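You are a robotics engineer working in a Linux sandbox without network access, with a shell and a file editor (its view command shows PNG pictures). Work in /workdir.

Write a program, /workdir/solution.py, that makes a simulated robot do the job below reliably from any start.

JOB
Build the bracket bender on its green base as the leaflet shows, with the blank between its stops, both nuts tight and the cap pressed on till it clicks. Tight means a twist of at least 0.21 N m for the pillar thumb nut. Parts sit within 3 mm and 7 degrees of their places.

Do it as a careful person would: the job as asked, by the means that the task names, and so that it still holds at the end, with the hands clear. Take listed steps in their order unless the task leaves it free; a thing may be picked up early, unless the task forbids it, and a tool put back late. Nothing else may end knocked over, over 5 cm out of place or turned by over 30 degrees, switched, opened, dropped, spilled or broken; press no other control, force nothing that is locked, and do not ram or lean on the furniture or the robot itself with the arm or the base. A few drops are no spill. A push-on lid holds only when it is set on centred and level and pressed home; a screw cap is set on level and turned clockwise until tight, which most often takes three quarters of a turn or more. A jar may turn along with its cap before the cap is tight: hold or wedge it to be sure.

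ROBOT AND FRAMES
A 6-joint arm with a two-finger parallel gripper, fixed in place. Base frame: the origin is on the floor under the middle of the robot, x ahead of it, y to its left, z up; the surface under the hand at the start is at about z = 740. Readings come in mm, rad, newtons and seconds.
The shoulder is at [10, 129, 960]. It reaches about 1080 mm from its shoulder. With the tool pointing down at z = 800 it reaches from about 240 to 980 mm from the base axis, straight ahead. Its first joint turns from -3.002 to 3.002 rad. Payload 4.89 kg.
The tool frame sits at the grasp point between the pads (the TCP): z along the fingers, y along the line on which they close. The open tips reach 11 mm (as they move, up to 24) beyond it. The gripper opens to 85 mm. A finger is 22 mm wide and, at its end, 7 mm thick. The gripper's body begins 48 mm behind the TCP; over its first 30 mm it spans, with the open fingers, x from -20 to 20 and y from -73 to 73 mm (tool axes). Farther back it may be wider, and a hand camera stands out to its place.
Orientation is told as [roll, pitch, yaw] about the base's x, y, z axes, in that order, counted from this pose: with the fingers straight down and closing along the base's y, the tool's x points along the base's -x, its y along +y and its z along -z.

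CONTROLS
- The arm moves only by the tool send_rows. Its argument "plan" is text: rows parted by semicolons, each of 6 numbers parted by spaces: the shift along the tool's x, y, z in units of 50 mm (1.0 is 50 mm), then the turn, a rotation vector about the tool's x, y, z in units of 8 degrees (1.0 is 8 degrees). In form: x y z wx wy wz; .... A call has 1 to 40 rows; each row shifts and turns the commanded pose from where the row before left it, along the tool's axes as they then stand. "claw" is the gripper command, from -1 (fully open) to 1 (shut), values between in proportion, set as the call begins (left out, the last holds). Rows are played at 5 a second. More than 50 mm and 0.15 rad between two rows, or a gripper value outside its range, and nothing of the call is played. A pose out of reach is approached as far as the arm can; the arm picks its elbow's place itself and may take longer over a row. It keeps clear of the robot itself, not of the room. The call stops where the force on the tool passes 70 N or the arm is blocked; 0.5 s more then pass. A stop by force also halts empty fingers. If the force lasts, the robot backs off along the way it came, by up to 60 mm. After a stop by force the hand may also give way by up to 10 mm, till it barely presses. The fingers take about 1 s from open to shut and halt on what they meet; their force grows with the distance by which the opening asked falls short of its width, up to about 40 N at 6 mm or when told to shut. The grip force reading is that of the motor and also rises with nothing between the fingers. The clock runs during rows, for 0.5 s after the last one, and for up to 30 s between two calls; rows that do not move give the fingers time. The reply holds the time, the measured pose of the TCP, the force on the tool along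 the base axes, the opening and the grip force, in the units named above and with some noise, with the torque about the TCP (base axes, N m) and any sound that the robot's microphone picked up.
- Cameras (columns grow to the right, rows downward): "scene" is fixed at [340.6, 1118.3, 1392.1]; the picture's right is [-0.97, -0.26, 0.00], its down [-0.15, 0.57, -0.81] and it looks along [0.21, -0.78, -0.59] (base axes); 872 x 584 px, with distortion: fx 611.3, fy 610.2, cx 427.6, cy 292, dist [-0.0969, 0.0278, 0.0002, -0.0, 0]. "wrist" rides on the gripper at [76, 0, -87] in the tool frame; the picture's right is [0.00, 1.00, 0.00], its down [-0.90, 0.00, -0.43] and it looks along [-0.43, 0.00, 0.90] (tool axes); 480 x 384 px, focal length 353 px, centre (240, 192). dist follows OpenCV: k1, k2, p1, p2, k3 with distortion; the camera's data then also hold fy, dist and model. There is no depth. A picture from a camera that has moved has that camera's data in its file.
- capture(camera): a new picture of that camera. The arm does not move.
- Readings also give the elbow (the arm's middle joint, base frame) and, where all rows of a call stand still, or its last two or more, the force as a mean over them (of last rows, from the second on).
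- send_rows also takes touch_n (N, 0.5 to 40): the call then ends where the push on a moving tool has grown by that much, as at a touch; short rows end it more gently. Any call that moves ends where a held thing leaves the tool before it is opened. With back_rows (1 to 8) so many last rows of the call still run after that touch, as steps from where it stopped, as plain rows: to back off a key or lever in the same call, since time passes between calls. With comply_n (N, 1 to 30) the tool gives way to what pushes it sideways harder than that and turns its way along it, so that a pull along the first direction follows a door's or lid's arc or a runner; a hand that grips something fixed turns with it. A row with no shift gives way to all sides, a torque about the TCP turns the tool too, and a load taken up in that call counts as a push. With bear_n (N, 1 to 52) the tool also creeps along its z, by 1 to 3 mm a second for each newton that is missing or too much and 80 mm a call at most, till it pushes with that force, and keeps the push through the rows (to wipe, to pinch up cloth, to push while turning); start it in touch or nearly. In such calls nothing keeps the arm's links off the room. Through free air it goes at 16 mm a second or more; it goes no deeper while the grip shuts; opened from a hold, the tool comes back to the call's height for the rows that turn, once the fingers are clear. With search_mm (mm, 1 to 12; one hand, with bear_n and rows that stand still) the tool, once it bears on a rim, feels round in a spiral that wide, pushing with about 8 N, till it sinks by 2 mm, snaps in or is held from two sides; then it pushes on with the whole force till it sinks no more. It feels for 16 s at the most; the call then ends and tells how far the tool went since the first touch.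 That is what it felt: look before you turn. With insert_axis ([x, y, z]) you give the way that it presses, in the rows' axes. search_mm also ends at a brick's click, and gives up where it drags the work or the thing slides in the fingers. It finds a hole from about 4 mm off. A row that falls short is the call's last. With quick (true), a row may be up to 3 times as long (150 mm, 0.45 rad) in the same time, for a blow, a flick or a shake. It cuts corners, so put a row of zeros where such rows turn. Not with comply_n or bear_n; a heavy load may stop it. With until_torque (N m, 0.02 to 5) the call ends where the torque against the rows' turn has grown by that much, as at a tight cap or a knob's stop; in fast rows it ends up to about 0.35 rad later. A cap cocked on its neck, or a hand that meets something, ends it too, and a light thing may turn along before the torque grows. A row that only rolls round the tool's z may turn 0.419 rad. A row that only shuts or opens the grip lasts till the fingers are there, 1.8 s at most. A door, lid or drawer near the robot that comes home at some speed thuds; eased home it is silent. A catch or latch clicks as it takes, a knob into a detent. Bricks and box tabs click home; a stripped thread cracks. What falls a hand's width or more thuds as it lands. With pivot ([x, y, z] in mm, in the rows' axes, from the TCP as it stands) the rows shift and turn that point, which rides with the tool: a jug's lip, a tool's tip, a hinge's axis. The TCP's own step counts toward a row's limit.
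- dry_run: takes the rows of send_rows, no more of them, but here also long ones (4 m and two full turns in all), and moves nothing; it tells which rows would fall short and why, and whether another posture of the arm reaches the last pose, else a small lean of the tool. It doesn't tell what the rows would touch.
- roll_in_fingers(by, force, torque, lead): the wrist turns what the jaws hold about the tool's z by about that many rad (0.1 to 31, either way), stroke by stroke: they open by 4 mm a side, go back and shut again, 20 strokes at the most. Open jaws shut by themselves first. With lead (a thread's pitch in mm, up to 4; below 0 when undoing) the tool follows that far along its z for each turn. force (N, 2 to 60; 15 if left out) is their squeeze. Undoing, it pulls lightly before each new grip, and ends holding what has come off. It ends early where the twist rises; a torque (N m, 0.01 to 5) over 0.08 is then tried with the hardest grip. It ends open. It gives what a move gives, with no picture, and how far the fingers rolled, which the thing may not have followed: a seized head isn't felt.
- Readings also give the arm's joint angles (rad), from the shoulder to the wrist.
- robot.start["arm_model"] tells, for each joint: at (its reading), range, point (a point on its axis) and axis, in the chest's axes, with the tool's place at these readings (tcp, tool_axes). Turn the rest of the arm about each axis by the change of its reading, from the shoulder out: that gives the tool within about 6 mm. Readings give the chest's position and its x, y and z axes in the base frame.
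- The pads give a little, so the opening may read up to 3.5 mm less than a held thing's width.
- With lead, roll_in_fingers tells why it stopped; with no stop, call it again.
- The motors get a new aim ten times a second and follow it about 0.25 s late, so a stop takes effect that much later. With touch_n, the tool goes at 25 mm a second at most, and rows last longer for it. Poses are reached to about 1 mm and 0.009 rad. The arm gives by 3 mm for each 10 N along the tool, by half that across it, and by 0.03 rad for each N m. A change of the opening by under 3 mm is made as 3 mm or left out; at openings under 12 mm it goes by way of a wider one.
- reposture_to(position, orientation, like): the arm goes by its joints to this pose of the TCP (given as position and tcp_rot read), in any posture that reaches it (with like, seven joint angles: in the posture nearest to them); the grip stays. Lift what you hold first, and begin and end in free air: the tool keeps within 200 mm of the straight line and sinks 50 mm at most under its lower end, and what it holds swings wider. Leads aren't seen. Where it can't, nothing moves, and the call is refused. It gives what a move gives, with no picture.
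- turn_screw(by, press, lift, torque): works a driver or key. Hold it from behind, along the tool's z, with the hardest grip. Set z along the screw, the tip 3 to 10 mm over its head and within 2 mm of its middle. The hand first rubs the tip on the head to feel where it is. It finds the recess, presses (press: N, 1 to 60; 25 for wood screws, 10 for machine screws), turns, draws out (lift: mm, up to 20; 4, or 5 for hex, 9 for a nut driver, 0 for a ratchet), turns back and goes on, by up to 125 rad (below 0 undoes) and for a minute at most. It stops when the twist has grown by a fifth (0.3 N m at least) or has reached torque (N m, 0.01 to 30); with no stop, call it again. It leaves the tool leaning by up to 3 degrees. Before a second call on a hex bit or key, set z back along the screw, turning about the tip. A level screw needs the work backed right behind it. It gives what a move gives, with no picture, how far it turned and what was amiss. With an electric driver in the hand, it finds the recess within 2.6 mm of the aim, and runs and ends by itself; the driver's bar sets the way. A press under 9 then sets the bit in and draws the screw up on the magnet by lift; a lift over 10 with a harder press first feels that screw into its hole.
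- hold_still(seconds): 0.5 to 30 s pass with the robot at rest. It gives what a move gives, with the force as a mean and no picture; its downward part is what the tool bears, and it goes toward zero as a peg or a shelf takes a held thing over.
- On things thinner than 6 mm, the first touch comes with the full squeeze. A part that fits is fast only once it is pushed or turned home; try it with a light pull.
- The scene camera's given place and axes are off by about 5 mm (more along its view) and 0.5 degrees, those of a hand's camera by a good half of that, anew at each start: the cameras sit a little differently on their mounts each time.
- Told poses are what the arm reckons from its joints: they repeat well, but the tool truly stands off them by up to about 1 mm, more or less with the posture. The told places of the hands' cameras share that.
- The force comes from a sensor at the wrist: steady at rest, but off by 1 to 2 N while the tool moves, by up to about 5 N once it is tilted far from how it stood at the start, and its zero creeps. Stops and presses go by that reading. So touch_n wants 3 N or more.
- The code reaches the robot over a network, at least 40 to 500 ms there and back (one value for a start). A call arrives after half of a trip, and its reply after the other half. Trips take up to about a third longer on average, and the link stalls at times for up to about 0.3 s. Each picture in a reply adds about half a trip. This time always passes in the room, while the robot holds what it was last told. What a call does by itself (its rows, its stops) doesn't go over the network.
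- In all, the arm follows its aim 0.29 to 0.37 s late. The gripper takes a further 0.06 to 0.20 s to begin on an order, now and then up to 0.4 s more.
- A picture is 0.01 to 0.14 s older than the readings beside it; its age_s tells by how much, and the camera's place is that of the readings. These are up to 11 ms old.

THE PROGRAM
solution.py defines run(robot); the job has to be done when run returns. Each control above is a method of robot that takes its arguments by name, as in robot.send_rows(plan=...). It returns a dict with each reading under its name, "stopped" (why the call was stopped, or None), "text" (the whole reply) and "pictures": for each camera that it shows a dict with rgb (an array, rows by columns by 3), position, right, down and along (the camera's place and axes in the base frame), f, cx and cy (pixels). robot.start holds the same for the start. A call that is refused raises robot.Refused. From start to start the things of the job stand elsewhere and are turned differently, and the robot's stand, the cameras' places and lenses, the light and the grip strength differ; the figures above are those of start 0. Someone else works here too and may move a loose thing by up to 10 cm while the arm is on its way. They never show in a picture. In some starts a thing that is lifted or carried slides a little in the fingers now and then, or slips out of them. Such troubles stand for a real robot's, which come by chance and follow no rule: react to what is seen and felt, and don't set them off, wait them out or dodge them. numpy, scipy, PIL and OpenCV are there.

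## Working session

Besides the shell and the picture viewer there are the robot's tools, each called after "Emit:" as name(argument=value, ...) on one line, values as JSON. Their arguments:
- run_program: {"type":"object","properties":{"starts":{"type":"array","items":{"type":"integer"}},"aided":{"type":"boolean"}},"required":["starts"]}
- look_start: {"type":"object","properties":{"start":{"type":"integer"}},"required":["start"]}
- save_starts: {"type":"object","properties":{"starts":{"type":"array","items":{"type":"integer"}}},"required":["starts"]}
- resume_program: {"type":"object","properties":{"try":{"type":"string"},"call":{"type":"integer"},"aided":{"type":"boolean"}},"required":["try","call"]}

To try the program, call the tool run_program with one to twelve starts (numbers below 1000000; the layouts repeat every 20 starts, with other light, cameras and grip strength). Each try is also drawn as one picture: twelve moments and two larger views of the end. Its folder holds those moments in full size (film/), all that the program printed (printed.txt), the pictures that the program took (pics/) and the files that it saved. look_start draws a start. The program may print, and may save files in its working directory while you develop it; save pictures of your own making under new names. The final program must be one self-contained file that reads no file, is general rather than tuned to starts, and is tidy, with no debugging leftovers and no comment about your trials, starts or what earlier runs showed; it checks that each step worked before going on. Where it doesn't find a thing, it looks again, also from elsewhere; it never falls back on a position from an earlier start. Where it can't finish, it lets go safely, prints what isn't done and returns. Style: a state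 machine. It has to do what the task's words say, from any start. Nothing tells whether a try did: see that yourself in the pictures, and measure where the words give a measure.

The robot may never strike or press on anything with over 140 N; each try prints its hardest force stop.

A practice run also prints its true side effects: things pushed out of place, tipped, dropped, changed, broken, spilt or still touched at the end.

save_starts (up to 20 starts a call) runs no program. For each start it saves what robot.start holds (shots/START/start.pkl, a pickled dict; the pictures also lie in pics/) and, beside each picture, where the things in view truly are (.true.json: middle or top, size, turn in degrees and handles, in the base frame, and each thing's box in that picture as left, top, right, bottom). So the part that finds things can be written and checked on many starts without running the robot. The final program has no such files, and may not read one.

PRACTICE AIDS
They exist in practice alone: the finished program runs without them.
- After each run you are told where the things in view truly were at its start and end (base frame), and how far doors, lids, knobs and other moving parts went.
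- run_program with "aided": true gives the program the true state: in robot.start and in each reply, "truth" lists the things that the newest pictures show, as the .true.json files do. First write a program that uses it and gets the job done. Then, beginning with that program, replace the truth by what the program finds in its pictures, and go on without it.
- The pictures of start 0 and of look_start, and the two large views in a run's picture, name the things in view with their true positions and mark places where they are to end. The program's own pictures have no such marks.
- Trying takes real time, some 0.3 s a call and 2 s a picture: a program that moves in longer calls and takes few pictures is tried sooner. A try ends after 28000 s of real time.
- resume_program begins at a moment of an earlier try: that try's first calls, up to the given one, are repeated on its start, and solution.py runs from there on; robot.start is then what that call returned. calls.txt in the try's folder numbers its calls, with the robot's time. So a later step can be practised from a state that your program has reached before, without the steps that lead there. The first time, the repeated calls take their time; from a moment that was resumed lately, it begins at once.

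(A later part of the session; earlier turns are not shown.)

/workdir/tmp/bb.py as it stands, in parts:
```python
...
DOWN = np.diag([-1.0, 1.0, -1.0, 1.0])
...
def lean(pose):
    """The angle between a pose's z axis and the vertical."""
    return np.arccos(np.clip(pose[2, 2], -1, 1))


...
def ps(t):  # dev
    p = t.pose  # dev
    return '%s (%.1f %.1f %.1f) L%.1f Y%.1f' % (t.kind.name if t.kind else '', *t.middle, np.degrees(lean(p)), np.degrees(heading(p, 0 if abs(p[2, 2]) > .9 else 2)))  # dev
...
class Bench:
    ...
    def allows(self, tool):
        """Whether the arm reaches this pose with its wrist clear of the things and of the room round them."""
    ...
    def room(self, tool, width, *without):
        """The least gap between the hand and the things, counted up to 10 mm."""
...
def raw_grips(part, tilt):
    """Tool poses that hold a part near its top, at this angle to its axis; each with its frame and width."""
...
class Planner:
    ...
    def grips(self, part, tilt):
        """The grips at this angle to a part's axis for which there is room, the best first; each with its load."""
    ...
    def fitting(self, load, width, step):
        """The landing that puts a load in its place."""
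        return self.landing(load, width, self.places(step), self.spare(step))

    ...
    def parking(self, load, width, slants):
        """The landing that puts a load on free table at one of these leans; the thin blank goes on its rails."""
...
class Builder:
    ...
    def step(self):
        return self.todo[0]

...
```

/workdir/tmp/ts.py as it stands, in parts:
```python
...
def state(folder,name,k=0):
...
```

```bash
cd /workdir; cat src/10_shapes.py; cat tmp/ts.py tmp/vv.py tmp/sm.py tmp/ed.py
```

```text
# ---------------------------------------------------------------- shapes

class Round:
    """An upright cylinder or cone frustum."""

    def __init__(self, radius, z0, z1, top=None, x=0.0, y=0.0):
        self.r0, self.r1 = radius, radius if top is None else top
        self.z0, self.z1, self.x, self.y = z0, z1, x, y

    def distance(self, p):
        z = p[..., 2]
        radius = self.r0
        if self.r1 != self.r0:
            radius = np.interp(z, (self.z0, self.z1), (self.r0, self.r1))
        side = np.hypot(p[..., 0] - self.x, p[..., 1] - self.y) - radius
        return np.maximum(side, np.maximum(self.z0 - z, z - self.z1))

    def rim(self, radius, z, count):
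        a = np.arange(count) * 2 * np.pi / count
        return (np.c_[self.x + radius * np.cos(a), self.y + radius * np.sin(a), np.full(count, z)],
                np.c_[-np.sin(a), np.cos(a), np.zeros(count)] * np.pi * radius / count)

    def edges(self):
        return [self.rim(r, z, int(14 + 2 * r)) for r, z in ((self.r0, self.z0), (self.r1, self.z1))]

    def outline(self, eye):
        """Points on the two lines along which the wall turns away from the eye."""
        dx, dy = eye[0] - self.x, eye[1] - self.y
        far = np.hypot(dx, dy)
        if self.r0 != self.r1 or far < 1.05 * self.r0 or self.z1 - self.z0 < 3:
            return np.zeros((0, 3))
        z = spread(self.z0, self.z1, 2.0)
        a = np.repeat(np.arctan2(dy, dx) + np.arccos(self.r0 / far) * np.array([-1, 1]), len(z))
        return np.c_[self.x + self.r0 * np.cos(a), self.y + self.r0 * np.sin(a), np.tile(z, 2)]

    def skin(self):
        count = int(8 + self.r0)
        rings = [(np.interp(z, (self.z0, self.z1), (self.r0, self.r1)), z) for z in spread(self.z0, self.z1, 5.0)]
        for radius, z in ((self.r0, self.z0), (self.r1, self.z1)):
            rings += [(r, z) for r in spread(0, radius, 2.5)]
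        return np.vstack([self.rim(r, z, count)[0] for r, z in rings])


class Prism:
    """An upright prism over a convex outline, given anticlockwise; it tapers if its top has another outline."""

    def __init__(self, corners, z0, z1, top=None):
        self.z0, self.z1 = z0, z1
        self.foot, self.top = (np.array([[*q, z] for q in ring], float)
                               for ring, z in ((corners, z0), (top or corners, z1)))
        self.normals = unit(np.cross(np.roll(self.foot, -1, 0) - self.foot, self.top - self.foot))
        self.offsets = (self.normals * self.foot).sum(1)

    def distance(self, p):
        far = np.maximum(self.z0 - p[..., 2], p[..., 2] - self.z1)
        for normal, offset in zip(self.normals, self.offsets):
            far = np.maximum(far, p @ normal - offset)
        return far

    def edges(self):
        found = []
        for starts, ends in ((self.foot, np.roll(self.foot, -1, 0)), (self.top, np.roll(self.top, -1, 0)),
                             (self.foot, self.top)):
            for a, b in zip(starts, ends):
                length = np.linalg.norm(b - a)
                if length > 3:
                    s = spread(0, length, 2.0 + length / 50)
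                    found.append((a + np.outer(s, unit(b - a)), np.tile(s[0] * unit(b - a), (len(s), 1))))
        return found

    def outline(self, eye):
        return np.zeros((0, 3))

    def skin(self):
        low, high = self.foot.min(0), self.foot.max(0)
        gap = 3.0 + (high - low).max() / 20
        points = list(itertools.product(spread(low[0], high[0], gap), spread(low[1], high[1], gap), (self.z0, self.z1)))
        for share in spread(0, 1, gap / (self.z1 - self.z0)):
            ring = self.foot + share * (self.top - self.foot)
            for a, b in zip(ring, np.roll(ring, -1, 0)):
                points += [a + s * unit(b - a) for s in spread(0, np.linalg.norm(b - a), gap)]
        return np.array(points)


def spread(low, high, gap):
    """The middles of about gap-long pieces of a range."""
    count = max(1, int(round((high - low) / gap)))
    return low + (np.arange(count) + 0.5) * (high - low) / count


def block(x0, x1, y0, y1, z0, z1):
    return Prism([(x0, y0), (x1, y0), (x1, y1), (x0, y1)], z0, z1)


def slab(length, width, z0, z1, top=None):
    """A block round the z axis; it tapers if its top has another length and width."""
    foot, top = ([(-x / 2, -y / 2), (x / 2, -y / 2), (x / 2, y / 2), (-x / 2, y / 2)]
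                 for x, y in ((length, width), top or (length, width)))
    return Prism(foot, z0, z1, top)


def turned(profile, x=0.0, y=0.0):
    """The frusta of a lathe part whose (radius, height) corners are listed from the foot up."""
    return [Round(r0, z0, z1, r1, x, y) for (r0, z0), (r1, z1) in zip(profile, profile[1:]) if z1 > z0]


class Shape:
    """Solids less cuts, with sample points on its creases and on its skin."""

    def __init__(self, solids, cuts=()):
        self.solids, self.cuts = list(solids), list(cuts)
        pieces = self.solids + self.cuts
        points, tangents = map(np.vstack, zip(*(edge for piece in pieces for edge in piece.edges())))
        first = np.unique(np.round(points, 2) + 0.0, axis=0, return_index=True)[1]
        points, tangents = points[first], tangents[first]
        u = unit(np.cross(tangents, [0.31, 0.52, 0.8]))
        v = np.cross(unit(tangents), u)
        a = np.linspace(0, 2 * np.pi, 48, endpoint=False)[:, None, None]
        filled = (self.distance(points + 0.15 * (u * np.cos(a) + v * np.sin(a))) < 0).mean(0)
        crease = (filled > 0.1) & (filled < 0.9) & (abs(filled - 0.5) > 0.07)
        self.points, self.tangents = points[crease], tangents[crease]
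        skin = np.vstack([piece.skin() for piece in self.solids])
        around = self.distance(skin + 0.2 * np.vstack([np.eye(3), -np.eye(3)])[:, None])
        self.skin = skin[(around.max(0) > 0) & (around.min(0) < 0)]
        self.hull = np.vstack([self.points, self.skin])
        self.low, self.high = self.hull.min(0), self.hull.max(0)
        self.middle = (self.low + self.high) / 2
        self.size = np.linalg.norm(self.hull - self.middle, axis=1).max()
        self.enough = 0.6 * len(self.points)  # how many edge points tell this shape from another

    def distance(self, p):
        """About how far the points lie outside the shape; below zero inside."""
        far = self.solids[0].distance(p)
        for solid in self.solids[1:]:
            far = np.minimum(far, solid.distance(p))
        for cut in self.cuts:
            far = np.maximum(far, -cut.distance(p))
        return far

    def hides(self, points, eye):
        """Which of the points this shape hides from the eye (all in the shape's own frame)."""
        rays = unit(eye - points)
        with np.errstate(divide="ignore", invalid="ignore"):
            a, b = (self.low - points) / rays, (self.high - points) / rays
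        enter = np.maximum(np.nanmax(np.minimum(a, b), 1), 0.5)
        leave = np.minimum(np.nanmin(np.maximum(a, b), 1), np.linalg.norm(eye - points, axis=1))
        hidden = np.zeros(len(points), bool)
        crossing = leave > enter
        if crossing.any():
            share = np.linspace(0.01, 1, 20)[:, None] ** 1.6
            depth = enter[crossing] + share * (leave - enter)[crossing]
            hidden[crossing] = (self.distance(points[crossing] + depth[..., None] * rays[crossing]) < -0.04).any(0)
        return hidden

    def edges(self, eye):
        """The creases and outlines that face the eye, as the middles and the halves of short strokes."""
        outline = np.vstack([solid.outline(eye) for solid in self.solids])
        outline = outline[self.distance(outline) > -0.05]
        points = np.vstack([self.points, outline])
        tangents = np.vstack([self.tangents, np.tile(UP, (len(outline), 1))])
        seen = ~self.hides(points, eye)
        return points[seen], tangents[seen]


class Thing:
    """A shape at a pose."""

    def __init__(self, shape, pose, kind=None):
        self.shape, self.pose, self.kind = shape, pose, kind

    def at(self, pose):
        return Thing(self.shape, pose, self.kind)

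    @property
    def middle(self):
        return carry(self.pose, self.shape.middle)

    @property
    def hull(self):
        return carry(self.pose, self.shape.hull)

    def distance(self, points):
        return self.shape.distance(carry(inverse(self.pose), points))

    def near(self, point, radius):
        local = carry(inverse(self.pose), point)
        return np.linalg.norm(local - np.clip(local, self.shape.low, self.shape.high)) < radius

    def sunk_in(self, others):
        """The share of this thing's skin that lies inside other things."""
        points, inside = self.hull, False
        for other in others:
            if other.near(self.middle, self.shape.size):
                inside = inside | (other.distance(points) < -2)
        return np.mean(inside)


class Stack:
    """Things that move as one, as a shape in the frame of the first of them."""

    def __init__(self, things):
        self.things = [thing.at(inverse(things[0].pose) @ thing.pose) for thing in things]
        self.middle, self.enough, self.seen = things[0].shape.middle, 50, []

    def edges(self, eye):
        for earlier, edges in self.seen:
            if np.linalg.norm(earlier - eye) < 2:
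                return edges
        found = []
        for thing in self.things:
            points, halves = thing.shape.edges(carry(inverse(thing.pose), eye))
            points, halves = carry(thing.pose, points), halves @ thing.pose[:3, :3].T
            for other in self.things:
                if other is not thing and len(points):
                    back = inverse(other.pose)
                    seen = ~other.shape.hides(carry(back, points), carry(back, eye))
                    points, halves = points[seen], halves[seen]
            found.append((points, halves))
        self.seen.append((eye, tuple(map(np.vstack, zip(*found)))))
        return self.seen[-1][1]
# ts.py folder... : replay the first two scans offline (no close looks) and compare with the truth
from vv import *
import bb,re,collections
NAMES={'channel die':'die','scribed bracket blank':'blank','punch plate':'plate','forming punch':'punch','steel dowel':'dowel','blank stop':'stop','spring seat':'spring seat','urethane spring':'spring','guide bush':'bush','pillar washer':'washer'}
def truth(st):
    txt=open('/workdir/tmp/survey.txt').read().split('== %d '%(st%20))[1].split('==')[0]
    return [(NAMES[m[1]],np.array(eval(m[2]))) for m in re.finditer(r'\n    ([a-z ]+) (\[[^\]]*\])',txt) if m[1] in NAMES]
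class R: pass
def state(folder,name,k=0):
    f=open('/workdir/runs/%s/states.pkl'%folder,'rb')
    while True:
        n,s,d=pickle.load(f)
        if s==name:
            k-=1
            if k<0: break
    r=R(); r.start=pickle.load(open('/workdir/runs/%s/first.pkl'%folder,'rb')); b=Builder(r); memo={}
    for o,dd in zip((b,b.bench,b.arm),d):
        for a,v in dd.items(): setattr(o,a,unplain(v,memo))
    b.arm.can=lambda *a:True
    return b
if __name__=='__main__':
  verbose='-v' in sys.argv
  if not verbose: bb.log=lambda *a:None
  for folder in [a for a in sys.argv[1:] if a!='-v']:
    b=state(folder,'find_parts').bench; t0=time.time()
    S=[int(g.split('/v')[1][:3]) for g in sorted(glob.glob('../runs/%s/v*_scan.pkl'%folder))][:12]; asked=[]
    def look(p,dist,yaw=None,swing=0):
        if dist==290: return lv(folder,S.pop(0))
        asked.append(p); v=lv(folder,1); v.pose=shift(5000,0,0)@v.pose; return v
    b.look=look
    for board in b.boards: b.scan(board.middle,[h[0] for h in HOMES[board.kind]])
    T=truth(int(folder.split('start')[1])); L=list(b.loose); out=[]
    for n,p in T:
        m=[t for t in L if t.kind.name==n and np.linalg.norm(t.middle-p)<4.5]
        if m: L.remove(m[0])
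        else: out.append('%s %s%s'%('doubt' if any(np.linalg.norm(a-p)<15 for a in asked) else 'MISS',n,p))
    c=collections.Counter(t.kind.name for t in b.loose)
    out+=['EXTRA '+ps(t) for t in L if t.kind.name not in('nut','cap','washer') or lean(t.pose)>.1]+['no '+k for k,n in (('nut',2),('cap',1),('washer',2)) if c[k]<n]
    print(folder,'%.0fs'%(time.time()-t0),len(asked)//2,'looks','; '.join(out))
# vv.py folder cols scale n1 n2 ... [crop] [raw]: montage of kept views with overlays
from dl import *
def lv(folder,n):
    f=glob.glob('/workdir/runs/%s/v%03d_*.pkl'%(folder,n))[0]; d=pickle.load(open(f,'rb')); v=View.__new__(View)
    v.rgb=cv2.imdecode(d['jpg'],1); v.lens=d['lens']; v.pose=v.told=d['pose']; v.tool=d['tool']; v.screens=[Thing(FINGER,p) for p in d['screens']]
    v.size=v.rgb.shape[1::-1]; v.mask=np.full(v.rgb.shape[:2],255,np.uint8); v.things=[KN[k].at(p) for k,p in d['things']]; v.d=d; return v
if __name__=='__main__':
    a=sys.argv[1:]; ims=[]
    for n in [int(x) for x in a[3:] if x.isdigit()]:
        v=lv(a[0],n); s=float(a[2])
        if 'crop' in a:
            im=draw(v,v.things[-1:],4,crop=25,size=int(s),others=v.things)
            if 'both' in a:
                p=v.project(v.edges_of(v.things[-1],v.things[:-1])[0]); lo=np.maximum(p.min(0)-25,0).astype(int); hi=(p.max(0)+25).astype(int)
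                ims.append(cv2.resize(v.rgb[lo[1]:hi[1],lo[0]:hi[0],::-1],im.shape[1::-1],interpolation=cv2.INTER_CUBIC))
        else: im=draw(v,[] if 'raw' in a else v.things,s)
        cv2.putText(im,str(n),(3,14),0,.5,(0,0,255),1); ims.append(im)
    mont(ims,'/workdir/tmp/a.png',int(a[1]))
# sm.py run-number : one line per try plus its troubles
import sys,glob,re
for f in sorted(glob.glob('/workdir/runs/%s_*'%sys.argv[1])):
    try: L=open(f+'/log.txt').read().split('\n')
    except FileNotFoundError: continue
    st=[l for l in L if re.match(r'[A-Z_]+ t=',l)]
    print('==',f.split('/')[-1],st[-1] if st else '')
    cur=''
    for l in L:
        if re.match(r'[A-Z_]+ t=',l):
            cur=l
            if l.startswith(('PARK','HUNT','REGRIP')): print('    ',re.sub(r' cpu=\d+','',l))
        if l.startswith(('TROUBLE','  SEARCH','Traceback','  floor')) or 'Error' in l or ('HEARD' in l and 'snap' not in l): print('    ',re.sub(r' cpu=\d+','',cur),'>>',l.strip()[:110])
def sub(f,a,b):
    f='/workdir/src/'+f+'.py'; s=open(f).read(); assert s.count(a)==1,(f,a,s.count(a)); open(f,'w').write(s.replace(a,b))
def func(f,name,new):
    """replace a def/class (any indent) by name"""
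    import re
    f='/workdir/src/'+f+'.py'; L=open(f).read().split('\n')
    idx=[i for i,l in enumerate(L) if re.match(r'\s*(def|class) %s\b'%name,l)]; assert len(idx)==1,(f,name,idx)
    i=idx[0]; ind=len(L[i])-len(L[i].lstrip()); j=i+1
    while j<len(L) and (not L[j].strip() or len(L[j])-len(L[j].lstrip())>ind): j+=1
    while not L[j-1].strip(): j-=1
    open(f,'w').write('\n'.join(L[:i]+(new.strip('\n').split('\n') if new.strip() else [])+L[j:]))
```

```bash
cd /workdir; python tmp/sm.py 017 | cut -c1-170; grep -E "^  (try|still|roll)" runs/017_start69/log.txt | cut -c1-260
```

```text
== 017_start60 GIVE_UP t=766 cpu=132 call=290 dowel 40.00
     CHOOSE t=206 call=78 dowel 40.00 >> TROUBLE there is no room to grip the dowel
     HUNT t=211 call=79 dowel 40.00
     CHOOSE t=272 call=103 dowel 40.00 >> TROUBLE there is no room to grip the dowel
     HUNT t=277 call=104 dowel 40.00
     CHOOSE t=337 call=128 dowel 40.00 >> TROUBLE there is no room to grip the dowel
     HUNT t=342 call=129 dowel 40.00
     CHOOSE t=438 call=165 dowel 40.00 >> TROUBLE there is no room to grip the dowel
     HUNT t=444 call=166 dowel 40.00
     CHOOSE t=504 call=190 dowel 40.00 >> TROUBLE there is no room to grip the dowel
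     HUNT t=510 call=191 dowel 40.00
     CHOOSE t=571 call=215 dowel 40.00 >> TROUBLE there is no room to grip the dowel
     HUNT t=576 call=216 dowel 40.00
     CHOOSE t=636 call=240 dowel 40.00 >> TROUBLE there is no room to grip the dowel
     HUNT t=641 call=241 dowel 40.00
     CHOOSE t=701 call=265 dowel 40.00 >> TROUBLE there is no room to grip the dowel
     HUNT t=706 call=266 dowel 40.00
     CHOOSE t=766 call=290 dowel 40.00 >> TROUBLE there is no room to grip the dowel
== 017_start61 GIVE_UP t=815 cpu=62 call=409 spring 90.00
     TAKE t=429 call=198 spring 90.00 >> TROUBLE the fingers did not shut on the spring
     HUNT t=440 call=203 spring 90.00
     TAKE t=476 call=224 spring 90.00 >> TROUBLE the fingers did not shut on the spring
     HUNT t=487 call=229 spring 90.00
     TAKE t=523 call=250 spring 90.00 >> TROUBLE the fingers did not shut on the spring
     HUNT t=534 call=255 spring 90.00
     TAKE t=570 call=276 spring 90.00 >> TROUBLE the fingers did not shut on the spring
     HUNT t=580 call=281 spring 90.00
     TAKE t=617 call=302 spring 90.00 >> TROUBLE the fingers did not shut on the spring
     HUNT t=628 call=307 spring 90.00
     TAKE t=665 call=328 spring 90.00 >> TROUBLE the fingers did not shut on the spring
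     HUNT t=676 call=333 spring 90.00
     TAKE t=712 call=354 spring 90.00 >> TROUBLE the fingers did not shut on the spring
     HUNT t=723 call=359 spring 90.00
     TAKE t=759 call=380 spring 90.00 >> TROUBLE the fingers did not shut on the spring
     HUNT t=771 call=385 spring 90.00
     TAKE t=807 call=406 spring 90.00 >> TROUBLE the fingers did not shut on the spring
== 017_start64 GIVE_UP t=927 cpu=58 call=408 spring -90.00
     TAKE t=440 call=189 spring -90.00 >> TROUBLE the fingers did not shut on the spring
     HUNT t=452 call=194 spring -90.00
     TAKE t=500 call=216 spring -90.00 >> TROUBLE the fingers did not shut on the spring
     HUNT t=511 call=221 spring -90.00
     TAKE t=559 call=243 spring -90.00 >> TROUBLE the fingers did not shut on the spring
     HUNT t=571 call=248 spring -90.00
     TAKE t=619 call=270 spring -90.00 >> TROUBLE the fingers did not shut on the spring
     HUNT t=631 call=275 spring -90.00
     TAKE t=679 call=297 spring -90.00 >> TROUBLE the fingers did not shut on the spring
     HUNT t=691 call=302 spring -90.00
     TAKE t=739 call=324 spring -90.00 >> TROUBLE the fingers did not shut on the spring
     HUNT t=751 call=329 spring -90.00
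     TAKE t=799 call=351 spring -90.00 >> TROUBLE the fingers did not shut on the spring
     HUNT t=811 call=356 spring -90.00
     TAKE t=859 call=378 spring -90.00 >> TROUBLE the fingers did not shut on the spring
     HUNT t=870 call=383 spring -90.00
     TAKE t=917 call=405 spring -90.00 >> TROUBLE the fingers did not shut on the spring
== 017_start66 GIVE_UP t=664 cpu=50 call=314 spring 90.00
     INSERT t=358 call=171 spring seat 90.00 >> SEARCH [ 0.8   0.42 18.69]
     TAKE t=455 call=208 spring 90.00 >> floor (14.50 3.47 -39.55 | -0.8 0.5 -0.7)
     TAKE t=455 call=208 spring 90.00 >> TROUBLE the fingers met something beside the spring
     RECOVER t=461 call=210 spring 90.00 >> TROUBLE the arm did not arrive (out of reach)
     HUNT t=463 call=212 spring 90.00
     TAKE t=506 call=234 spring 90.00 >> floor (7.57 5.45 -30.59 | -1.0 0.7 -0.7)
     TAKE t=506 call=234 spring 90.00 >> TROUBLE the fingers met something beside the spring
     RECOVER t=512 call=236 spring 90.00 >> TROUBLE the arm did not arrive (out of reach)
     HUNT t=514 call=238 spring 90.00
     TAKE t=556 call=260 spring 90.00 >> floor (7.80 5.33 -28.64 | -0.9 0.5 -0.3)
     TAKE t=556 call=260 spring 90.00 >> TROUBLE the fingers met something beside the spring
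     RECOVER t=562 call=262 spring 90.00 >> TROUBLE the arm did not arrive (out of reach)
     HUNT t=564 call=264 spring 90.00
     TAKE t=607 call=286 spring 90.00 >> floor (12.16 3.51 -38.51 | -0.6 0.6 -0.3)
     TAKE t=607 call=286 spring 90.00 >> TROUBLE the fingers met something beside the spring
     RECOVER t=614 call=288 spring 90.00 >> TROUBLE the arm did not arrive (out of reach)
     HUNT t=616 call=290 spring 90.00
     TAKE t=658 call=312 spring 90.00 >> floor (7.30 5.45 -26.68 | -0.9 0.6 -0.4)
     TAKE t=658 call=312 spring 90.00 >> TROUBLE the fingers met something beside the spring
     GIVE_UP t=664 call=314 spring 90.00 >> TROUBLE the arm did not arrive (out of reach)
== 017_start67 GIVE_UP t=931 cpu=67 call=428 spring -90.00
     TAKE t=201 call=90 die 0 >> floor (-0.21 -0.76 -3.78 | 0.4 -0.1 -0.1)
     TAKE t=201 call=90 die 0 >> TROUBLE the fingers met something beside the die
     HUNT t=210 call=93 die 0
     INSERT t=306 call=136 stop -61.40 >> SEARCH [ 0.45 -1.23 -2.39]
     INSERT t=344 call=154 stop 61.40 >> SEARCH [-1.16  1.4  -1.11]
     INSERT t=471 call=205 spring seat 90.00 >> SEARCH [ 0.83 -3.61 18.06]
     TAKE t=502 call=217 spring -90.00 >> TROUBLE the fingers did not shut on the spring
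     HUNT t=514 call=222 spring -90.00
     TAKE t=554 call=243 spring -90.00 >> TROUBLE the fingers did not shut on the spring
     HUNT t=566 call=248 spring -90.00
     TAKE t=606 call=269 spring -90.00 >> TROUBLE the fingers did not shut on the spring
     HUNT t=618 call=274 spring -90.00
     TAKE t=659 call=295 spring -90.00 >> TROUBLE the fingers did not shut on the spring
     HUNT t=671 call=300 spring -90.00
     TAKE t=711 call=321 spring -90.00 >> TROUBLE the fingers did not shut on the spring
     HUNT t=724 call=326 spring -90.00
     TAKE t=765 call=347 spring -90.00 >> TROUBLE the fingers did not shut on the spring
     HUNT t=776 call=352 spring -90.00
     TAKE t=817 call=373 spring -90.00 >> TROUBLE the fingers did not shut on the spring
     HUNT t=829 call=378 spring -90.00
     TAKE t=869 call=399 spring -90.00 >> TROUBLE the fingers did not shut on the spring
     HUNT t=881 call=404 spring -90.00
     TAKE t=921 call=425 spring -90.00 >> TROUBLE the fingers did not shut on the spring
== 017_start68 GIVE_UP t=785 cpu=70 call=395 spring -90.00
     INSERT t=129 call=59 dowel -40.00 >> SEARCH [ 1.09 -0.31  0.36]
     TAKE t=400 call=185 spring -90.00 >> TROUBLE the fingers did not shut on the spring
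     HUNT t=410 call=190 spring -90.00
     TAKE t=446 call=211 spring -90.00 >> TROUBLE the fingers did not shut on the spring
     HUNT t=457 call=216 spring -90.00
     TAKE t=493 call=237 spring -90.00 >> TROUBLE the fingers did not shut on the spring
     HUNT t=505 call=242 spring -90.00
     TAKE t=540 call=263 spring -90.00 >> TROUBLE the fingers did not shut on the spring
     HUNT t=550 call=267 spring -90.00
     TAKE t=586 call=288 spring -90.00 >> TROUBLE the fingers did not shut on the spring
     HUNT t=597 call=293 spring -90.00
     TAKE t=634 call=314 spring -90.00 >> TROUBLE the fingers did not shut on the spring
     HUNT t=644 call=319 spring -90.00
     TAKE t=681 call=340 spring -90.00 >> TROUBLE the fingers did not shut on the spring
     HUNT t=692 call=345 spring -90.00
     TAKE t=728 call=366 spring -90.00 >> TROUBLE the fingers did not shut on the spring
     HUNT t=739 call=371 spring -90.00
     TAKE t=777 call=392 spring -90.00 >> TROUBLE the fingers did not shut on the spring
== 017_start69 FINISH t=1296 cpu=39 call=417
     INSERT t=168 call=80 dowel 40.00 >> SEARCH [ 0.05 -0.63 -1.62]
     BRING t=486 call=219 spring 90.00 >> HEARD thud stopped in row 17: the held thing left the tool; the commanded pose is now the measured one
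     BRING t=486 call=219 spring 90.00 >> TROUBLE the arm did not arrive (stopped in row 17: the held thing left the tool)
     HUNT t=507 call=228 spring 90.00
== 017_start71 GIVE_UP t=388 cpu=33 call=179 stop 61.40
     PARK t=271 call=128 stop 61.40
     TAKE t=306 call=144 stop 61.40 >> floor (0.33 0.11 1.04 | 0.0 -0.4 0.0)
     BRING t=317 call=149 stop 61.40 >> TROUBLE the stop has slid too far in the fingers
     PARK t=334 call=154 stop 61.40
     PARK t=334 call=154 stop 61.40 >> TROUBLE there is no free table
     BRING t=348 call=159 stop 61.40 >> TROUBLE the stop has slid too far in the fingers
     PARK t=366 call=164 stop 61.40
     PARK t=366 call=164 stop 61.40 >> TROUBLE there is no free table
     PARK t=370 call=167 stop 61.40
     PARK t=370 call=167 stop 61.40 >> TROUBLE there is no free table
     PARK t=374 call=170 stop 61.40
     PARK t=374 call=170 stop 61.40 >> TROUBLE there is no free table
     PARK t=379 call=173 stop 61.40
     PARK t=379 call=173 stop 61.40 >> TROUBLE there is no free table
     PARK t=383 call=176 stop 61.40
     PARK t=383 call=176 stop 61.40 >> TROUBLE there is no free table
     PARK t=388 call=179 stop 61.40
     PARK t=388 call=179 stop 61.40 >> TROUBLE there is no free table
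     GIVE_UP t=388 call=179 stop 61.40 >> TROUBLE there is no free table
== 017_start72 GIVE_UP t=709 cpu=43 call=312 spring 90.00
     TAKE t=477 call=206 spring 90.00 >> floor (7.29 6.77 -17.66 | -1.0 0.5 -0.5)
     TAKE t=477 call=206 spring 90.00 >> TROUBLE the fingers met something beside the spring
     RECOVER t=484 call=208 spring 90.00 >> TROUBLE the arm did not arrive (out of reach)
     HUNT t=486 call=210 spring 90.00
     TAKE t=532 call=232 spring 90.00 >> floor (7.66 7.35 -15.78 | -0.7 0.5 -0.5)
     TAKE t=532 call=232 spring 90.00 >> TROUBLE the fingers met something beside the spring
     RECOVER t=540 call=234 spring 90.00 >> TROUBLE the arm did not arrive (out of reach)
     HUNT t=542 call=236 spring 90.00
     TAKE t=588 call=258 spring 90.00 >> floor (11.16 11.34 -24.92 | -0.8 0.5 -0.7)
     TAKE t=588 call=258 spring 90.00 >> TROUBLE the fingers met something beside the spring
     RECOVER t=596 call=260 spring 90.00 >> TROUBLE the arm did not arrive (out of reach)
     HUNT t=599 call=262 spring 90.00
     TAKE t=644 call=284 spring 90.00 >> floor (10.68 11.60 -24.10 | -1.0 0.2 -0.4)
     TAKE t=644 call=284 spring 90.00 >> TROUBLE the fingers met something beside the spring
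     RECOVER t=653 call=286 spring 90.00 >> TROUBLE the arm did not arrive (out of reach)
     HUNT t=655 call=288 spring 90.00
     TAKE t=701 call=310 spring 90.00 >> floor (11.73 12.01 -22.61 | -0.9 0.6 -0.6)
     TAKE t=701 call=310 spring 90.00 >> TROUBLE the fingers met something beside the spring
     GIVE_UP t=709 call=312 spring 90.00 >> TROUBLE the arm did not arrive (out of reach)
== 017_start74 GIVE_UP t=976 cpu=136 call=393 dowel 40.00
     HUNT t=179 call=74 dowel -40.00
     HUNT t=260 call=103 dowel -40.00
     HUNT t=389 call=155 dowel 40.00
     HUNT t=459 call=185 dowel 40.00
     HUNT t=550 call=221 dowel 40.00
     HUNT t=636 call=256 dowel 40.00
     HUNT t=675 call=273 dowel 40.00
     HUNT t=750 call=303 dowel 40.00
     HUNT t=843 call=339 dowel 40.00
     HUNT t=932 call=375 dowel 40.00
     HUNT t=976 call=393 dowel 40.00
== 017_start76 GIVE_UP t=696 cpu=66 call=341 stop 61.40
     BRING t=203 call=94 die 0 >> TROUBLE the arm did not arrive (stopped in row 5: the held thing left the tool)
     HUNT t=223 call=104 die 0
     CHOOSE t=341 call=160 stop 61.40 >> TROUBLE there is no room to grip the stop
     HUNT t=344 call=161 stop 61.40
     CHOOSE t=391 call=185 stop 61.40 >> TROUBLE there is no room to grip the stop
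     HUNT t=393 call=186 stop 61.40
     CHOOSE t=440 call=210 stop 61.40 >> TROUBLE there is no room to grip the stop
     HUNT t=443 call=211 stop 61.40
     TAKE t=496 call=239 stop 61.40 >> TROUBLE the fingers did not shut on the stop
     RECOVER t=504 call=242 stop 61.40 >> TROUBLE the arm did not arrive (stopped in row 2: the held thing left the tool)
     HUNT t=506 call=244 stop 61.40
     INSERT t=566 call=273 stop 61.40 >> SEARCH [ 0.45 -1.38  5.8 ]
     INSERT t=566 call=273 stop 61.40 >> TROUBLE the stop does not go in
     HUNT t=596 call=287 stop 61.40
     CHOOSE t=629 call=305 stop 61.40 >> TROUBLE there is no room to grip the stop
     HUNT t=632 call=306 stop 61.40
     CHOOSE t=663 call=323 stop 61.40 >> TROUBLE there is no room to grip the stop
     HUNT t=665 call=324 stop 61.40
     CHOOSE t=696 call=341 stop 61.40 >> TROUBLE there is no room to grip the stop
== 017_start79 GIVE_UP t=983 cpu=59 call=438 spring 90.00
     TAKE t=509 call=219 spring 90.00 >> TROUBLE the fingers did not shut on the spring
     HUNT t=521 call=224 spring 90.00
     TAKE t=568 call=246 spring 90.00 >> TROUBLE the fingers did not shut on the spring
     HUNT t=579 call=251 spring 90.00
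     TAKE t=625 call=273 spring 90.00 >> TROUBLE the fingers did not shut on the spring
     HUNT t=638 call=278 spring 90.00
     TAKE t=684 call=300 spring 90.00 >> TROUBLE the fingers did not shut on the spring
     HUNT t=696 call=305 spring 90.00
     TAKE t=742 call=327 spring 90.00 >> TROUBLE the fingers did not shut on the spring
     HUNT t=754 call=332 spring 90.00
     TAKE t=800 call=354 spring 90.00 >> TROUBLE the fingers did not shut on the spring
     HUNT t=812 call=359 spring 90.00
     TAKE t=858 call=381 spring 90.00 >> TROUBLE the fingers did not shut on the spring
     HUNT t=870 call=386 spring 90.00
     TAKE t=917 call=408 spring 90.00 >> TROUBLE the fingers did not shut on the spring
     HUNT t=928 call=413 spring 90.00
     TAKE t=974 call=435 spring 90.00 >> TROUBLE the fingers did not shut on the spring
  roll [524.01 296.12 866.67] 41.70 18.15 None 7
  roll [523.81 295.82 864.57] 41.70 33.86 None 6
  roll [523.91 295.58 863.77] 42.10 41.42 the twist at the wrist rose to the torque asked for 7
  try stopped in row 4: the torque grew by the amount asked; the commanded pose is now the measured one 27.30 -0.01 [-0.01, 0.04, -0.04] (-0.00 -0.01 -0.00 | -0.0 -0.1 0.7)
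  still [-0.02, 0.03, -0.02] [0.3, 0.0, -0.3] (-0.00 -0.01 -0.00 | -0.0 -0.1 0.6)
  roll [659.75 413.3  866.98] 41.70 18.33 None 7
  roll [660.26 413.6  863.18] 41.70 34.03 None 6
  roll [660.64 414.44 862.67] 41.70 37.96 the twist at the wrist rose to the torque asked for 5
  try stopped in row 4: the torque grew by the amount asked; the commanded pose is now the measured one 27.30 -0.03 [-0.03, -0.02, -0.15] (-0.00 -0.01 0.00 | -0.0 0.0 1.1)
  still [0.0, -0.03, -0.05] [-0.5, 0.2, 0.6] (-0.00 -0.01 0.00 | -0.0 0.0 1.0)
```

```bash
cd /workdir/tmp; python vv.py 017_start60 2 1.5 18 19; cp a.png a60.png; grep -n "dowel" ../runs/017_start60/log.txt | head -20 | cut -c1-200; grep -n -A12 "^== 0 " survey.txt | cut -c1-120
```

```text
1:FIND_BASE t=0 cpu=1 call=0 dowel -40.00
2:FIND_BOARDS t=5 cpu=1 call=4 dowel -40.00
5:FIND_LEAFLET t=16 cpu=2 call=8 dowel -40.00
7:ADJUST_CAMERA t=21 cpu=2 call=10 dowel -40.00
11:FIND_PARTS t=63 cpu=2 call=27 dowel -40.00
28:  found dowel (553.9 551.9 763.8) L0.0 Y0.5 0.73
29:  doubtful [(0.73, 'dowel (553.9 551.9 763.8) L0.0 Y0.5'), (0.61, 'dowel (537.8 451.9 744.8) L83.5 Y94.7'), (0.53, 'dowel (596.0 460.3 743.3) L90.0 Y81.3'), (0.48, 'dowel (596.3 459.2 743.8) L90.0 
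30: close look at dowel (596.0 460.3 743.3) L90.0 Y81.3
33:  polish dowel (596.6 459.7 743.9) L90.0 Y82.7 0.68 -> dowel (596.6 459.7 744.0) L90.3 Y82.6 0.69
34:  found dowel (596.6 459.7 743.9) L90.0 Y82.7 0.62
51:CHOOSE t=138 cpu=29 call=57 dowel -40.00
52:  plan dowel (553.9 551.9 763.8) L0.0 Y0.5 tilt 0.00 slant None open 22 room 12.00 lean 0.00 short 0.00 load [ 0.   -0.   41.42]
53:AIM t=138 cpu=29 call=57 dowel -40.00
54:  aim dowel (553.9 551.9 763.8) L0.0 Y0.5 0.71 (-0.02 -0.02 -0.00 | 0.0 0.0 -0.0)
56:TAKE t=159 cpu=29 call=59 dowel -40.00
60:BRING t=170 cpu=29 call=63 dowel -40.00
66:INSERT t=175 cpu=30 call=65 dowel -40.00
69:RELEASE t=184 cpu=30 call=68 dowel -40.00
70:CHECK t=188 cpu=30 call=70 dowel -40.00
74:CHOOSE t=190 cpu=30 call=72 dowel 40.00
1:== 0 [497.6, 312.1, 1054.3] [0.0, 0.0, 0.0] chest [0.1, -0.1, 960.1] scene [ 340.6 1118.3 1392.1] (584, 872, 3) 611.3 
2-    bender base [600.0, 325.0, 794.0] [230.0, 92.0, 108.0] -90.0 0 [740.0, 848.0]
3-    channel die [677.0, 559.0, 761.0] [136.0, 56.0, 24.0] -85.0 0 [749.0, 773.0]
4-    scribed bracket blank [609.0, 554.0, 762.0] [114.0, 54.0, 2.0] -85.0 0 [761.0, 762.0]
5-    punch plate [672.0, 50.0, 763.0] [220.0, 54.0, 12.0] -90.0 0 [757.0, 769.0]
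6-    forming punch [586.0, 173.0, 776.0] [44.0, 36.0, 54.0] 83.0 0 [749.0, 803.0]
7-    steel dowel [552.0, 552.0, 764.0] [8.0, 8.0, 30.0] -123.0 0 [749.0, 779.0]
8-    blank stop [537.0, 520.0, 763.0] [8.0, 8.0, 27.0] -85.0 0 [750.0, 777.0]
9-    spring seat [537.0, 694.0, 759.0] [32.0, 32.0, 5.0] -85.0 0 [757.0, 762.0]
10-    urethane spring [615.0, 721.0, 771.0] [29.0, 29.0, 45.0] 69.0 0 [749.0, 794.0]
11-    guide bush [541.0, 88.0, 759.0] [30.0, 30.0, 20.0] -72.0 0 [749.0, 768.0]
12-    pillar washer [526.0, 8.0, 759.0] [28.0, 28.0, 4.0] -90.0 0 [757.0, 761.0]
13-    steel dowel [595.0, 460.0, 744.0] [8.0, 8.0, 30.0] 173.0 90 [739.0, 749.0]
```

View /workdir/tmp/a60.png

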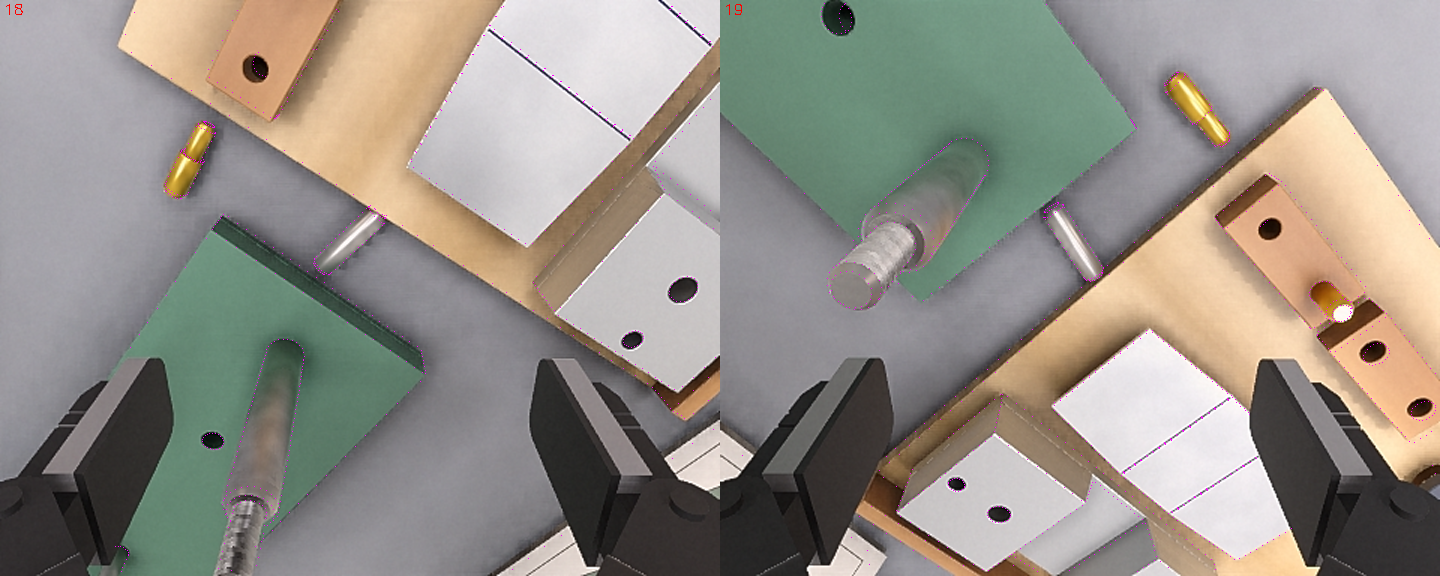

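```bash
cd /workdir/tmp; cat > t40.py <<'E'
from ts import *
folder=sys.argv[1]; k=int(sys.argv[2])
b=state(folder,'choose',k); be=b.bench; P=b.planner
print(b.step.kind.name,[ps(t) for t in be.loose if t.kind is b.step.kind], 'base',ps(be.base))
for part in [t for t in be.loose if t.kind is b.step.kind and lean(t.pose)>.1]:
  for tilt in np.radians(np.arange(-135,136,15)):
    raw=list(raw_grips(part,tilt))
    if not raw: continue
    out=[]
    for tool,frame,width,pose in raw:
        if abs(tool[2,1])>.1: continue
        out.append('%s%.0f/%.1f'%('' if be.allows(tool) else 'X',np.degrees(lean(tool@DOWN)),min(be.room(tool,w,part) for w in (width,width+5))))
    g=P.grips(part,tilt)
    print(round(np.degrees(tilt)),len(raw),out,len(g),[ (P.fitting(l,gr.width,b.step) is not None, P.parking(l,gr.width,[0.]) is not None,P.parking(l,gr.width,[np.pi/2]) is not None) for gr,l in g[:2]])
E
grep -n "^CHOOSE" ../runs/017_start60/log.txt | head -4; python t40.py 017_start60 2
```

```text
51:CHOOSE t=138 cpu=29 call=57 dowel -40.00
74:CHOOSE t=190 cpu=30 call=72 dowel 40.00
80:CHOOSE t=206 cpu=30 call=78 dowel 40.00
83:CHOOSE t=211 cpu=33 call=79 dowel 40.00
dowel ['dowel (596.5 459.6 744.2) lean 90.0 yaw 82.4'] base base (602.0 324.7 794.1) lean 0.1 yaw 90.0
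-135 6 ['45/-7.7', '45/-6.8'] 0 []
-120 6 ['30/-8.7', '30/-6.8'] 0 []
-105 6 ['15/-3.5', '15/-5.7'] 0 []
-90 2 ['0/-3.8', '0/-5.5'] 0 []
-75 6 ['15/-1.8', '15/-8.1'] 0 []
-60 6 ['30/-1.9', '30/-7.9'] 0 []
-45 6 ['45/-3.0', '45/-8.2'] 0 []
-30 6 ['X60/-8.3', 'X60/-8.1'] 0 []
30 6 ['X60/-26.6', 'X60/-26.6'] 0 []
45 6 ['45/-4.5', '45/-8.2'] 0 []
60 6 ['30/-1.9', '30/-7.7'] 0 []
75 6 ['15/-1.8', '15/-8.1'] 0 []
90 2 ['0/-3.8', '0/-5.5'] 0 []
105 6 ['15/-4.3', '15/-5.7'] 0 []
120 6 ['30/-8.7', '30/-6.8'] 0 []
135 6 ['45/-7.7', '45/-4.5'] 0 []
```

```bash
cd /workdir/tmp; awk '/^==/{s=$2} /^    /{ if ($0 !~ / 0 \[[0-9.]+, [0-9.]+\]$/) print s, $0}' survey.txt | cut -c1-130; grep -E "bender base|channel die" survey.txt | awk '{printf "%s%s", $3 $4 $9, (NR%2? " die ":"\n")}' | cat -n | cut -c1-100
```

```text
0     steel dowel [595.0, 460.0, 744.0] [8.0, 8.0, 30.0] 173.0 90 [739.0, 749.0]
0     blank stop [536.0, 450.0, 744.0] [8.0, 8.0, 27.0] 93.0 90 [740.0, 748.0]
1     guide bush [517.0, -567.0, 752.0] [30.0, 30.0, 20.0] -45.0 66 [729.0, 776.0]
4     urethane spring [198.0, 780.0, 755.0] [29.0, 29.0, 45.0] 51.0 90 [738.0, 771.0]
4     urethane spring [251.0, 830.0, 755.0] [29.0, 29.0, 45.0] -137.0 90 [735.0, 774.0]
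5     guide bush [692.0, -173.0, 759.0] [30.0, 30.0, 20.0] 142.0 1 [749.0, 769.0]
6     forming punch [585.0, 122.0, 765.0] [44.0, 36.0, 54.0] -179.0 83 [736.0, 795.0]
6     urethane spring [686.0, 657.0, 755.0] [29.0, 29.0, 45.0] -8.0 90 [739.0, 770.0]
7     urethane spring [466.0, 474.0, 754.0] [29.0, 29.0, 45.0] 71.0 90 [736.0, 772.0]
9     urethane spring [665.0, 814.0, 754.0] [29.0, 29.0, 45.0] 2.0 90 [736.0, 772.0]
11     blank stop [544.0, 473.0, 744.0] [8.0, 8.0, 27.0] 175.0 90 [739.0, 749.0]
12     urethane spring [619.0, 615.0, 754.0] [29.0, 29.0, 45.0] 3.0 90 [733.0, 775.0]
13     guide bush [603.0, -19.0, 759.0] [30.0, 30.0, 20.0] 6.0 1 [749.0, 769.0]
14     steel dowel [562.0, 456.0, 744.0] [8.0, 8.0, 30.0] 173.0 90 [740.0, 748.0]
14     urethane spring [685.0, 754.0, 755.0] [29.0, 29.0, 45.0] -171.0 90 [740.0, 769.0]
15     urethane spring [469.0, 707.0, 754.0] [29.0, 29.0, 45.0] 28.0 90 [736.0, 772.0]
16     urethane spring [689.0, 816.0, 754.0] [29.0, 29.0, 45.0] 179.0 90 [736.0, 772.0]
16     guide bush [467.0, 4.0, 753.0] [30.0, 30.0, 20.0] -32.0 65 [731.0, 774.0]
16     blank stop [553.0, 534.0, 753.0] [8.0, 8.0, 27.0] -170.0 90 [749.0, 757.0]
19     urethane spring [706.0, 769.0, 755.0] [29.0, 29.0, 45.0] 3.0 90 [734.0, 775.0]
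     1	[600.0,325.0,-90.0 die [677.0,559.0,-85.0
     2	[650.0,-175.0,-90.0 die [742.0,51.0,-91.0
     3	[609.0,368.0,-175.0 die [663.0,557.0,-84.0
     4	[646.0,38.0,6.0 die [716.0,246.0,-95.0
     5	[525.0,453.0,40.0 die [399.0,684.0,-45.0
     6	[708.0,99.0,13.0 die [766.0,302.0,-90.0
     7	[595.0,241.0,48.0 die [674.0,452.0,-93.0
     8	[600.0,75.0,-90.0 die [682.0,302.0,-88.0
     9	[585.0,294.0,-173.0 die [666.0,552.0,-90.0
    10	[592.0,356.0,-139.0 die [666.0,602.0,-90.0
    11	[583.0,407.0,-45.0 die [466.0,616.0,-46.0
    12	[610.0,357.0,-10.0 die [673.0,557.0,-94.0
    13	[600.0,175.0,-90.0 die [666.0,402.0,-90.0
    14	[596.0,215.0,-2.0 die [670.0,453.0,-86.0
    15	[650.0,325.0,-90.0 die [716.0,552.0,-90.0
    16	[584.0,257.0,-43.0 die [666.0,502.0,-90.0
    17	[600.0,375.0,-90.0 die [666.0,602.0,-90.0
    18	[600.0,349.0,21.0 die [657.0,600.0,-93.0
    19	[685.0,-195.0,-2.0 die [768.0,101.0,-90.0
    20	[659.0,254.0,6.0 die [716.0,552.0,-90.0
```

```bash
cd /workdir/tmp; grep -E "stop" ../runs/017_start76/log.txt | grep -E "found|study|plan|aim " | cut -c1-170 | head -30; grep -E "^  (load|bottom|start|shut|floor|lifted)|^[A-Z]" ../runs/017_start76/log.txt | sed -n '/call=239/,/call=287/p' | cut -c1-150
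```

```text
  found stop (525.4 574.3 763.1) L0.0 Y-90.1 0.66
  found stop (554.3 534.5 753.6) L88.0 Y1.4 0.65
  plan stop (525.4 574.3 763.1) L0.0 Y-90.1 tilt 0.00 slant None open 21.80 room 12.00 lean 0.00 short 0.00 load [ 0.    0.   39.51]
  aim stop (525.8 574.7 763.1) L0.0 Y-90.1 0.74 (-0.36 0.36 -0.00 | 0.0 0.0 -0.0)
  study stop (557.6 534.7 753.7) L88.1 Y1.0 0.76
  found stop (557.7 534.8 753.1) L90.0 Y2.1 0.77
  study stop (557.5 534.8 753.5) L90.0 Y1.0 0.77
  found stop (557.8 534.7 753.4) L90.0 Y1.0 0.69
  study stop (557.5 534.9 753.7) L90.0 Y1.1 0.77
  found stop (558.2 534.0 750.9) L75.0 Y7.1 0.56
  study stop (558.1 533.9 751.4) L75.0 Y5.9 0.64
  plan stop (558.1 533.9 751.4) L75.0 Y5.9 tilt 55.00 slant None open 12.80 room 1.88 lean 24.09 short 5.56 load [10.87  1.89 36.99]
  aim stop (558.1 534.0 751.4) L75.0 Y4.9 0.66 (-0.02 0.40 -0.02 | 1.0 0.0 -0.3)
  found stop (557.7 532.9 753.1) L90.0 Y-179.5 0.62
  study stop (557.8 532.6 753.1) L90.0 Y-179.3 0.55
  plan stop (557.8 532.6 753.1) L90.0 Y-179.3 tilt 55.00 slant None open 21.80 room 2.14 lean 35.00 short 5.52 load [11.28 -0.   36.47]
  aim stop (557.8 532.6 753.1) L90.0 Y179.6 0.48 (0.00 0.20 0.05 | 1.1 -0.0 0.0)
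  found stop (627.8 474.0 762.4) L90.0 Y-121.9 0.66
  study stop (628.2 473.8 762.7) L90.0 Y-121.5 0.77
  found stop (628.2 474.1 762.7) L90.0 Y-122.1 0.60
  study stop (628.2 473.6 762.4) L90.0 Y-120.9 0.76
  found stop (627.9 474.0 762.7) L90.0 Y-121.4 0.66
  study stop (628.2 473.7 762.9) L90.0 Y-121.3 0.76
TAKE t=496 cpu=52 call=239 stop 61.40
  shut 0.00 25.80 [0.7, 1.0, 3.8]
TROUBLE the fingers did not shut on the stop
RECOVER t=504 cpu=52 call=242 stop 61.40
TROUBLE the arm did not arrive (stopped in row 2: the held thing left the tool)
RECOVER t=505 cpu=52 call=243 stop 61.40
CHOOSE t=506 cpu=52 call=244 stop 61.40
HUNT t=506 cpu=52 call=244 stop 61.40
CHOOSE t=526 cpu=55 call=257 stop 61.40
STUDY t=526 cpu=55 call=257 stop 61.40
CHOOSE t=539 cpu=55 call=262 stop 61.40
AIM t=539 cpu=55 call=263 stop 61.40
TAKE t=548 cpu=55 call=266 stop 61.40
  shut 6.00 34.10 [1.5, 0.2, -1.1]
  lifted 6.00 [0.5, -0.1, -1.4] [-0.02, -0.08, -0.05]
BRING t=559 cpu=55 call=271 stop 61.40
  load * 0.37 [-0.01 -0.01 -0.05] [-0.  0.  0.] 6.00
  load   0.41 [-0.96 -0.01 -0.69] [ 0.  0. -0.] 6.00
  load   0.28 [ 1.09 -0.19 -5.82] [ 0.   -3.63 -0.01] 6.00
INSERT t=566 cpu=55 call=273 stop 61.40
  start False (-0.29 0.18 -0.10 | -0.2 -0.1 -0.3)
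  bottom True [-0.05 -0.27 10.2 ] 5.69 [2.3, 0.8, 0.3]
TROUBLE the stop does not go in
RECOVER t=577 cpu=55 call=278 stop 61.40
REVIEW t=578 cpu=55 call=279 stop 61.40
CHOOSE t=596 cpu=56 call=287 stop 61.40
```

```bash
cd /workdir/tmp; ls ../runs/017_start76 | grep -E "study|aim|load" | tr '\n' ' '; grep -n -E "study stop|\[v0.. study" ../runs/017_start76/log.txt | head -20 | cut -c1-100
```

```text
v015_aim.pkl v016_load.pkl v018_aim.pkl v019_load.pkl v021_aim.pkl v031_study.pkl v032_study.pkl v033_aim.pkl v034_load.pkl v036_aim.pkl v037_load.pkl v039_study.pkl v040_study.pkl v049_study.pkl v050_study.pkl v059_study.pkl v060_study.pkl v069_study.pkl v070_study.pkl v071_aim.pkl v078_study.pkl v079_study.pkl v080_aim.pkl v081_load.pkl v091_study.pkl v092_study.pkl v099_study.pkl v100_study.pkl v107_study.pkl v108_study.pkl 131:  [v031 study]
132:  [v032 study]
184:  study stop (557.6 534.7 753.7) L88.1 Y1.0 0.76
185:  [v039 study]
186:  [v040 study]
207:  study stop (557.5 534.8 753.5) L90.0 Y1.0 0.77
208:  [v049 study]
209:  [v050 study]
231:  study stop (557.5 534.9 753.7) L90.0 Y1.1 0.77
232:  [v059 study]
233:  [v060 study]
255:  study stop (558.1 533.9 751.4) L75.0 Y5.9 0.64
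256:  [v069 study]
257:  [v070 study]
284:  study stop (557.8 532.6 753.1) L90.0 Y-179.3 0.55
285:  [v078 study]
286:  [v079 study]
329:  study stop (628.2 473.8 762.7) L90.0 Y-121.5 0.77
330:  [v091 study]
331:  [v092 study]
```

```bash
cd /workdir/tmp; python vv.py 017_start76 3 1 39 40 71 78 79 81
```

```text
(no output)
```

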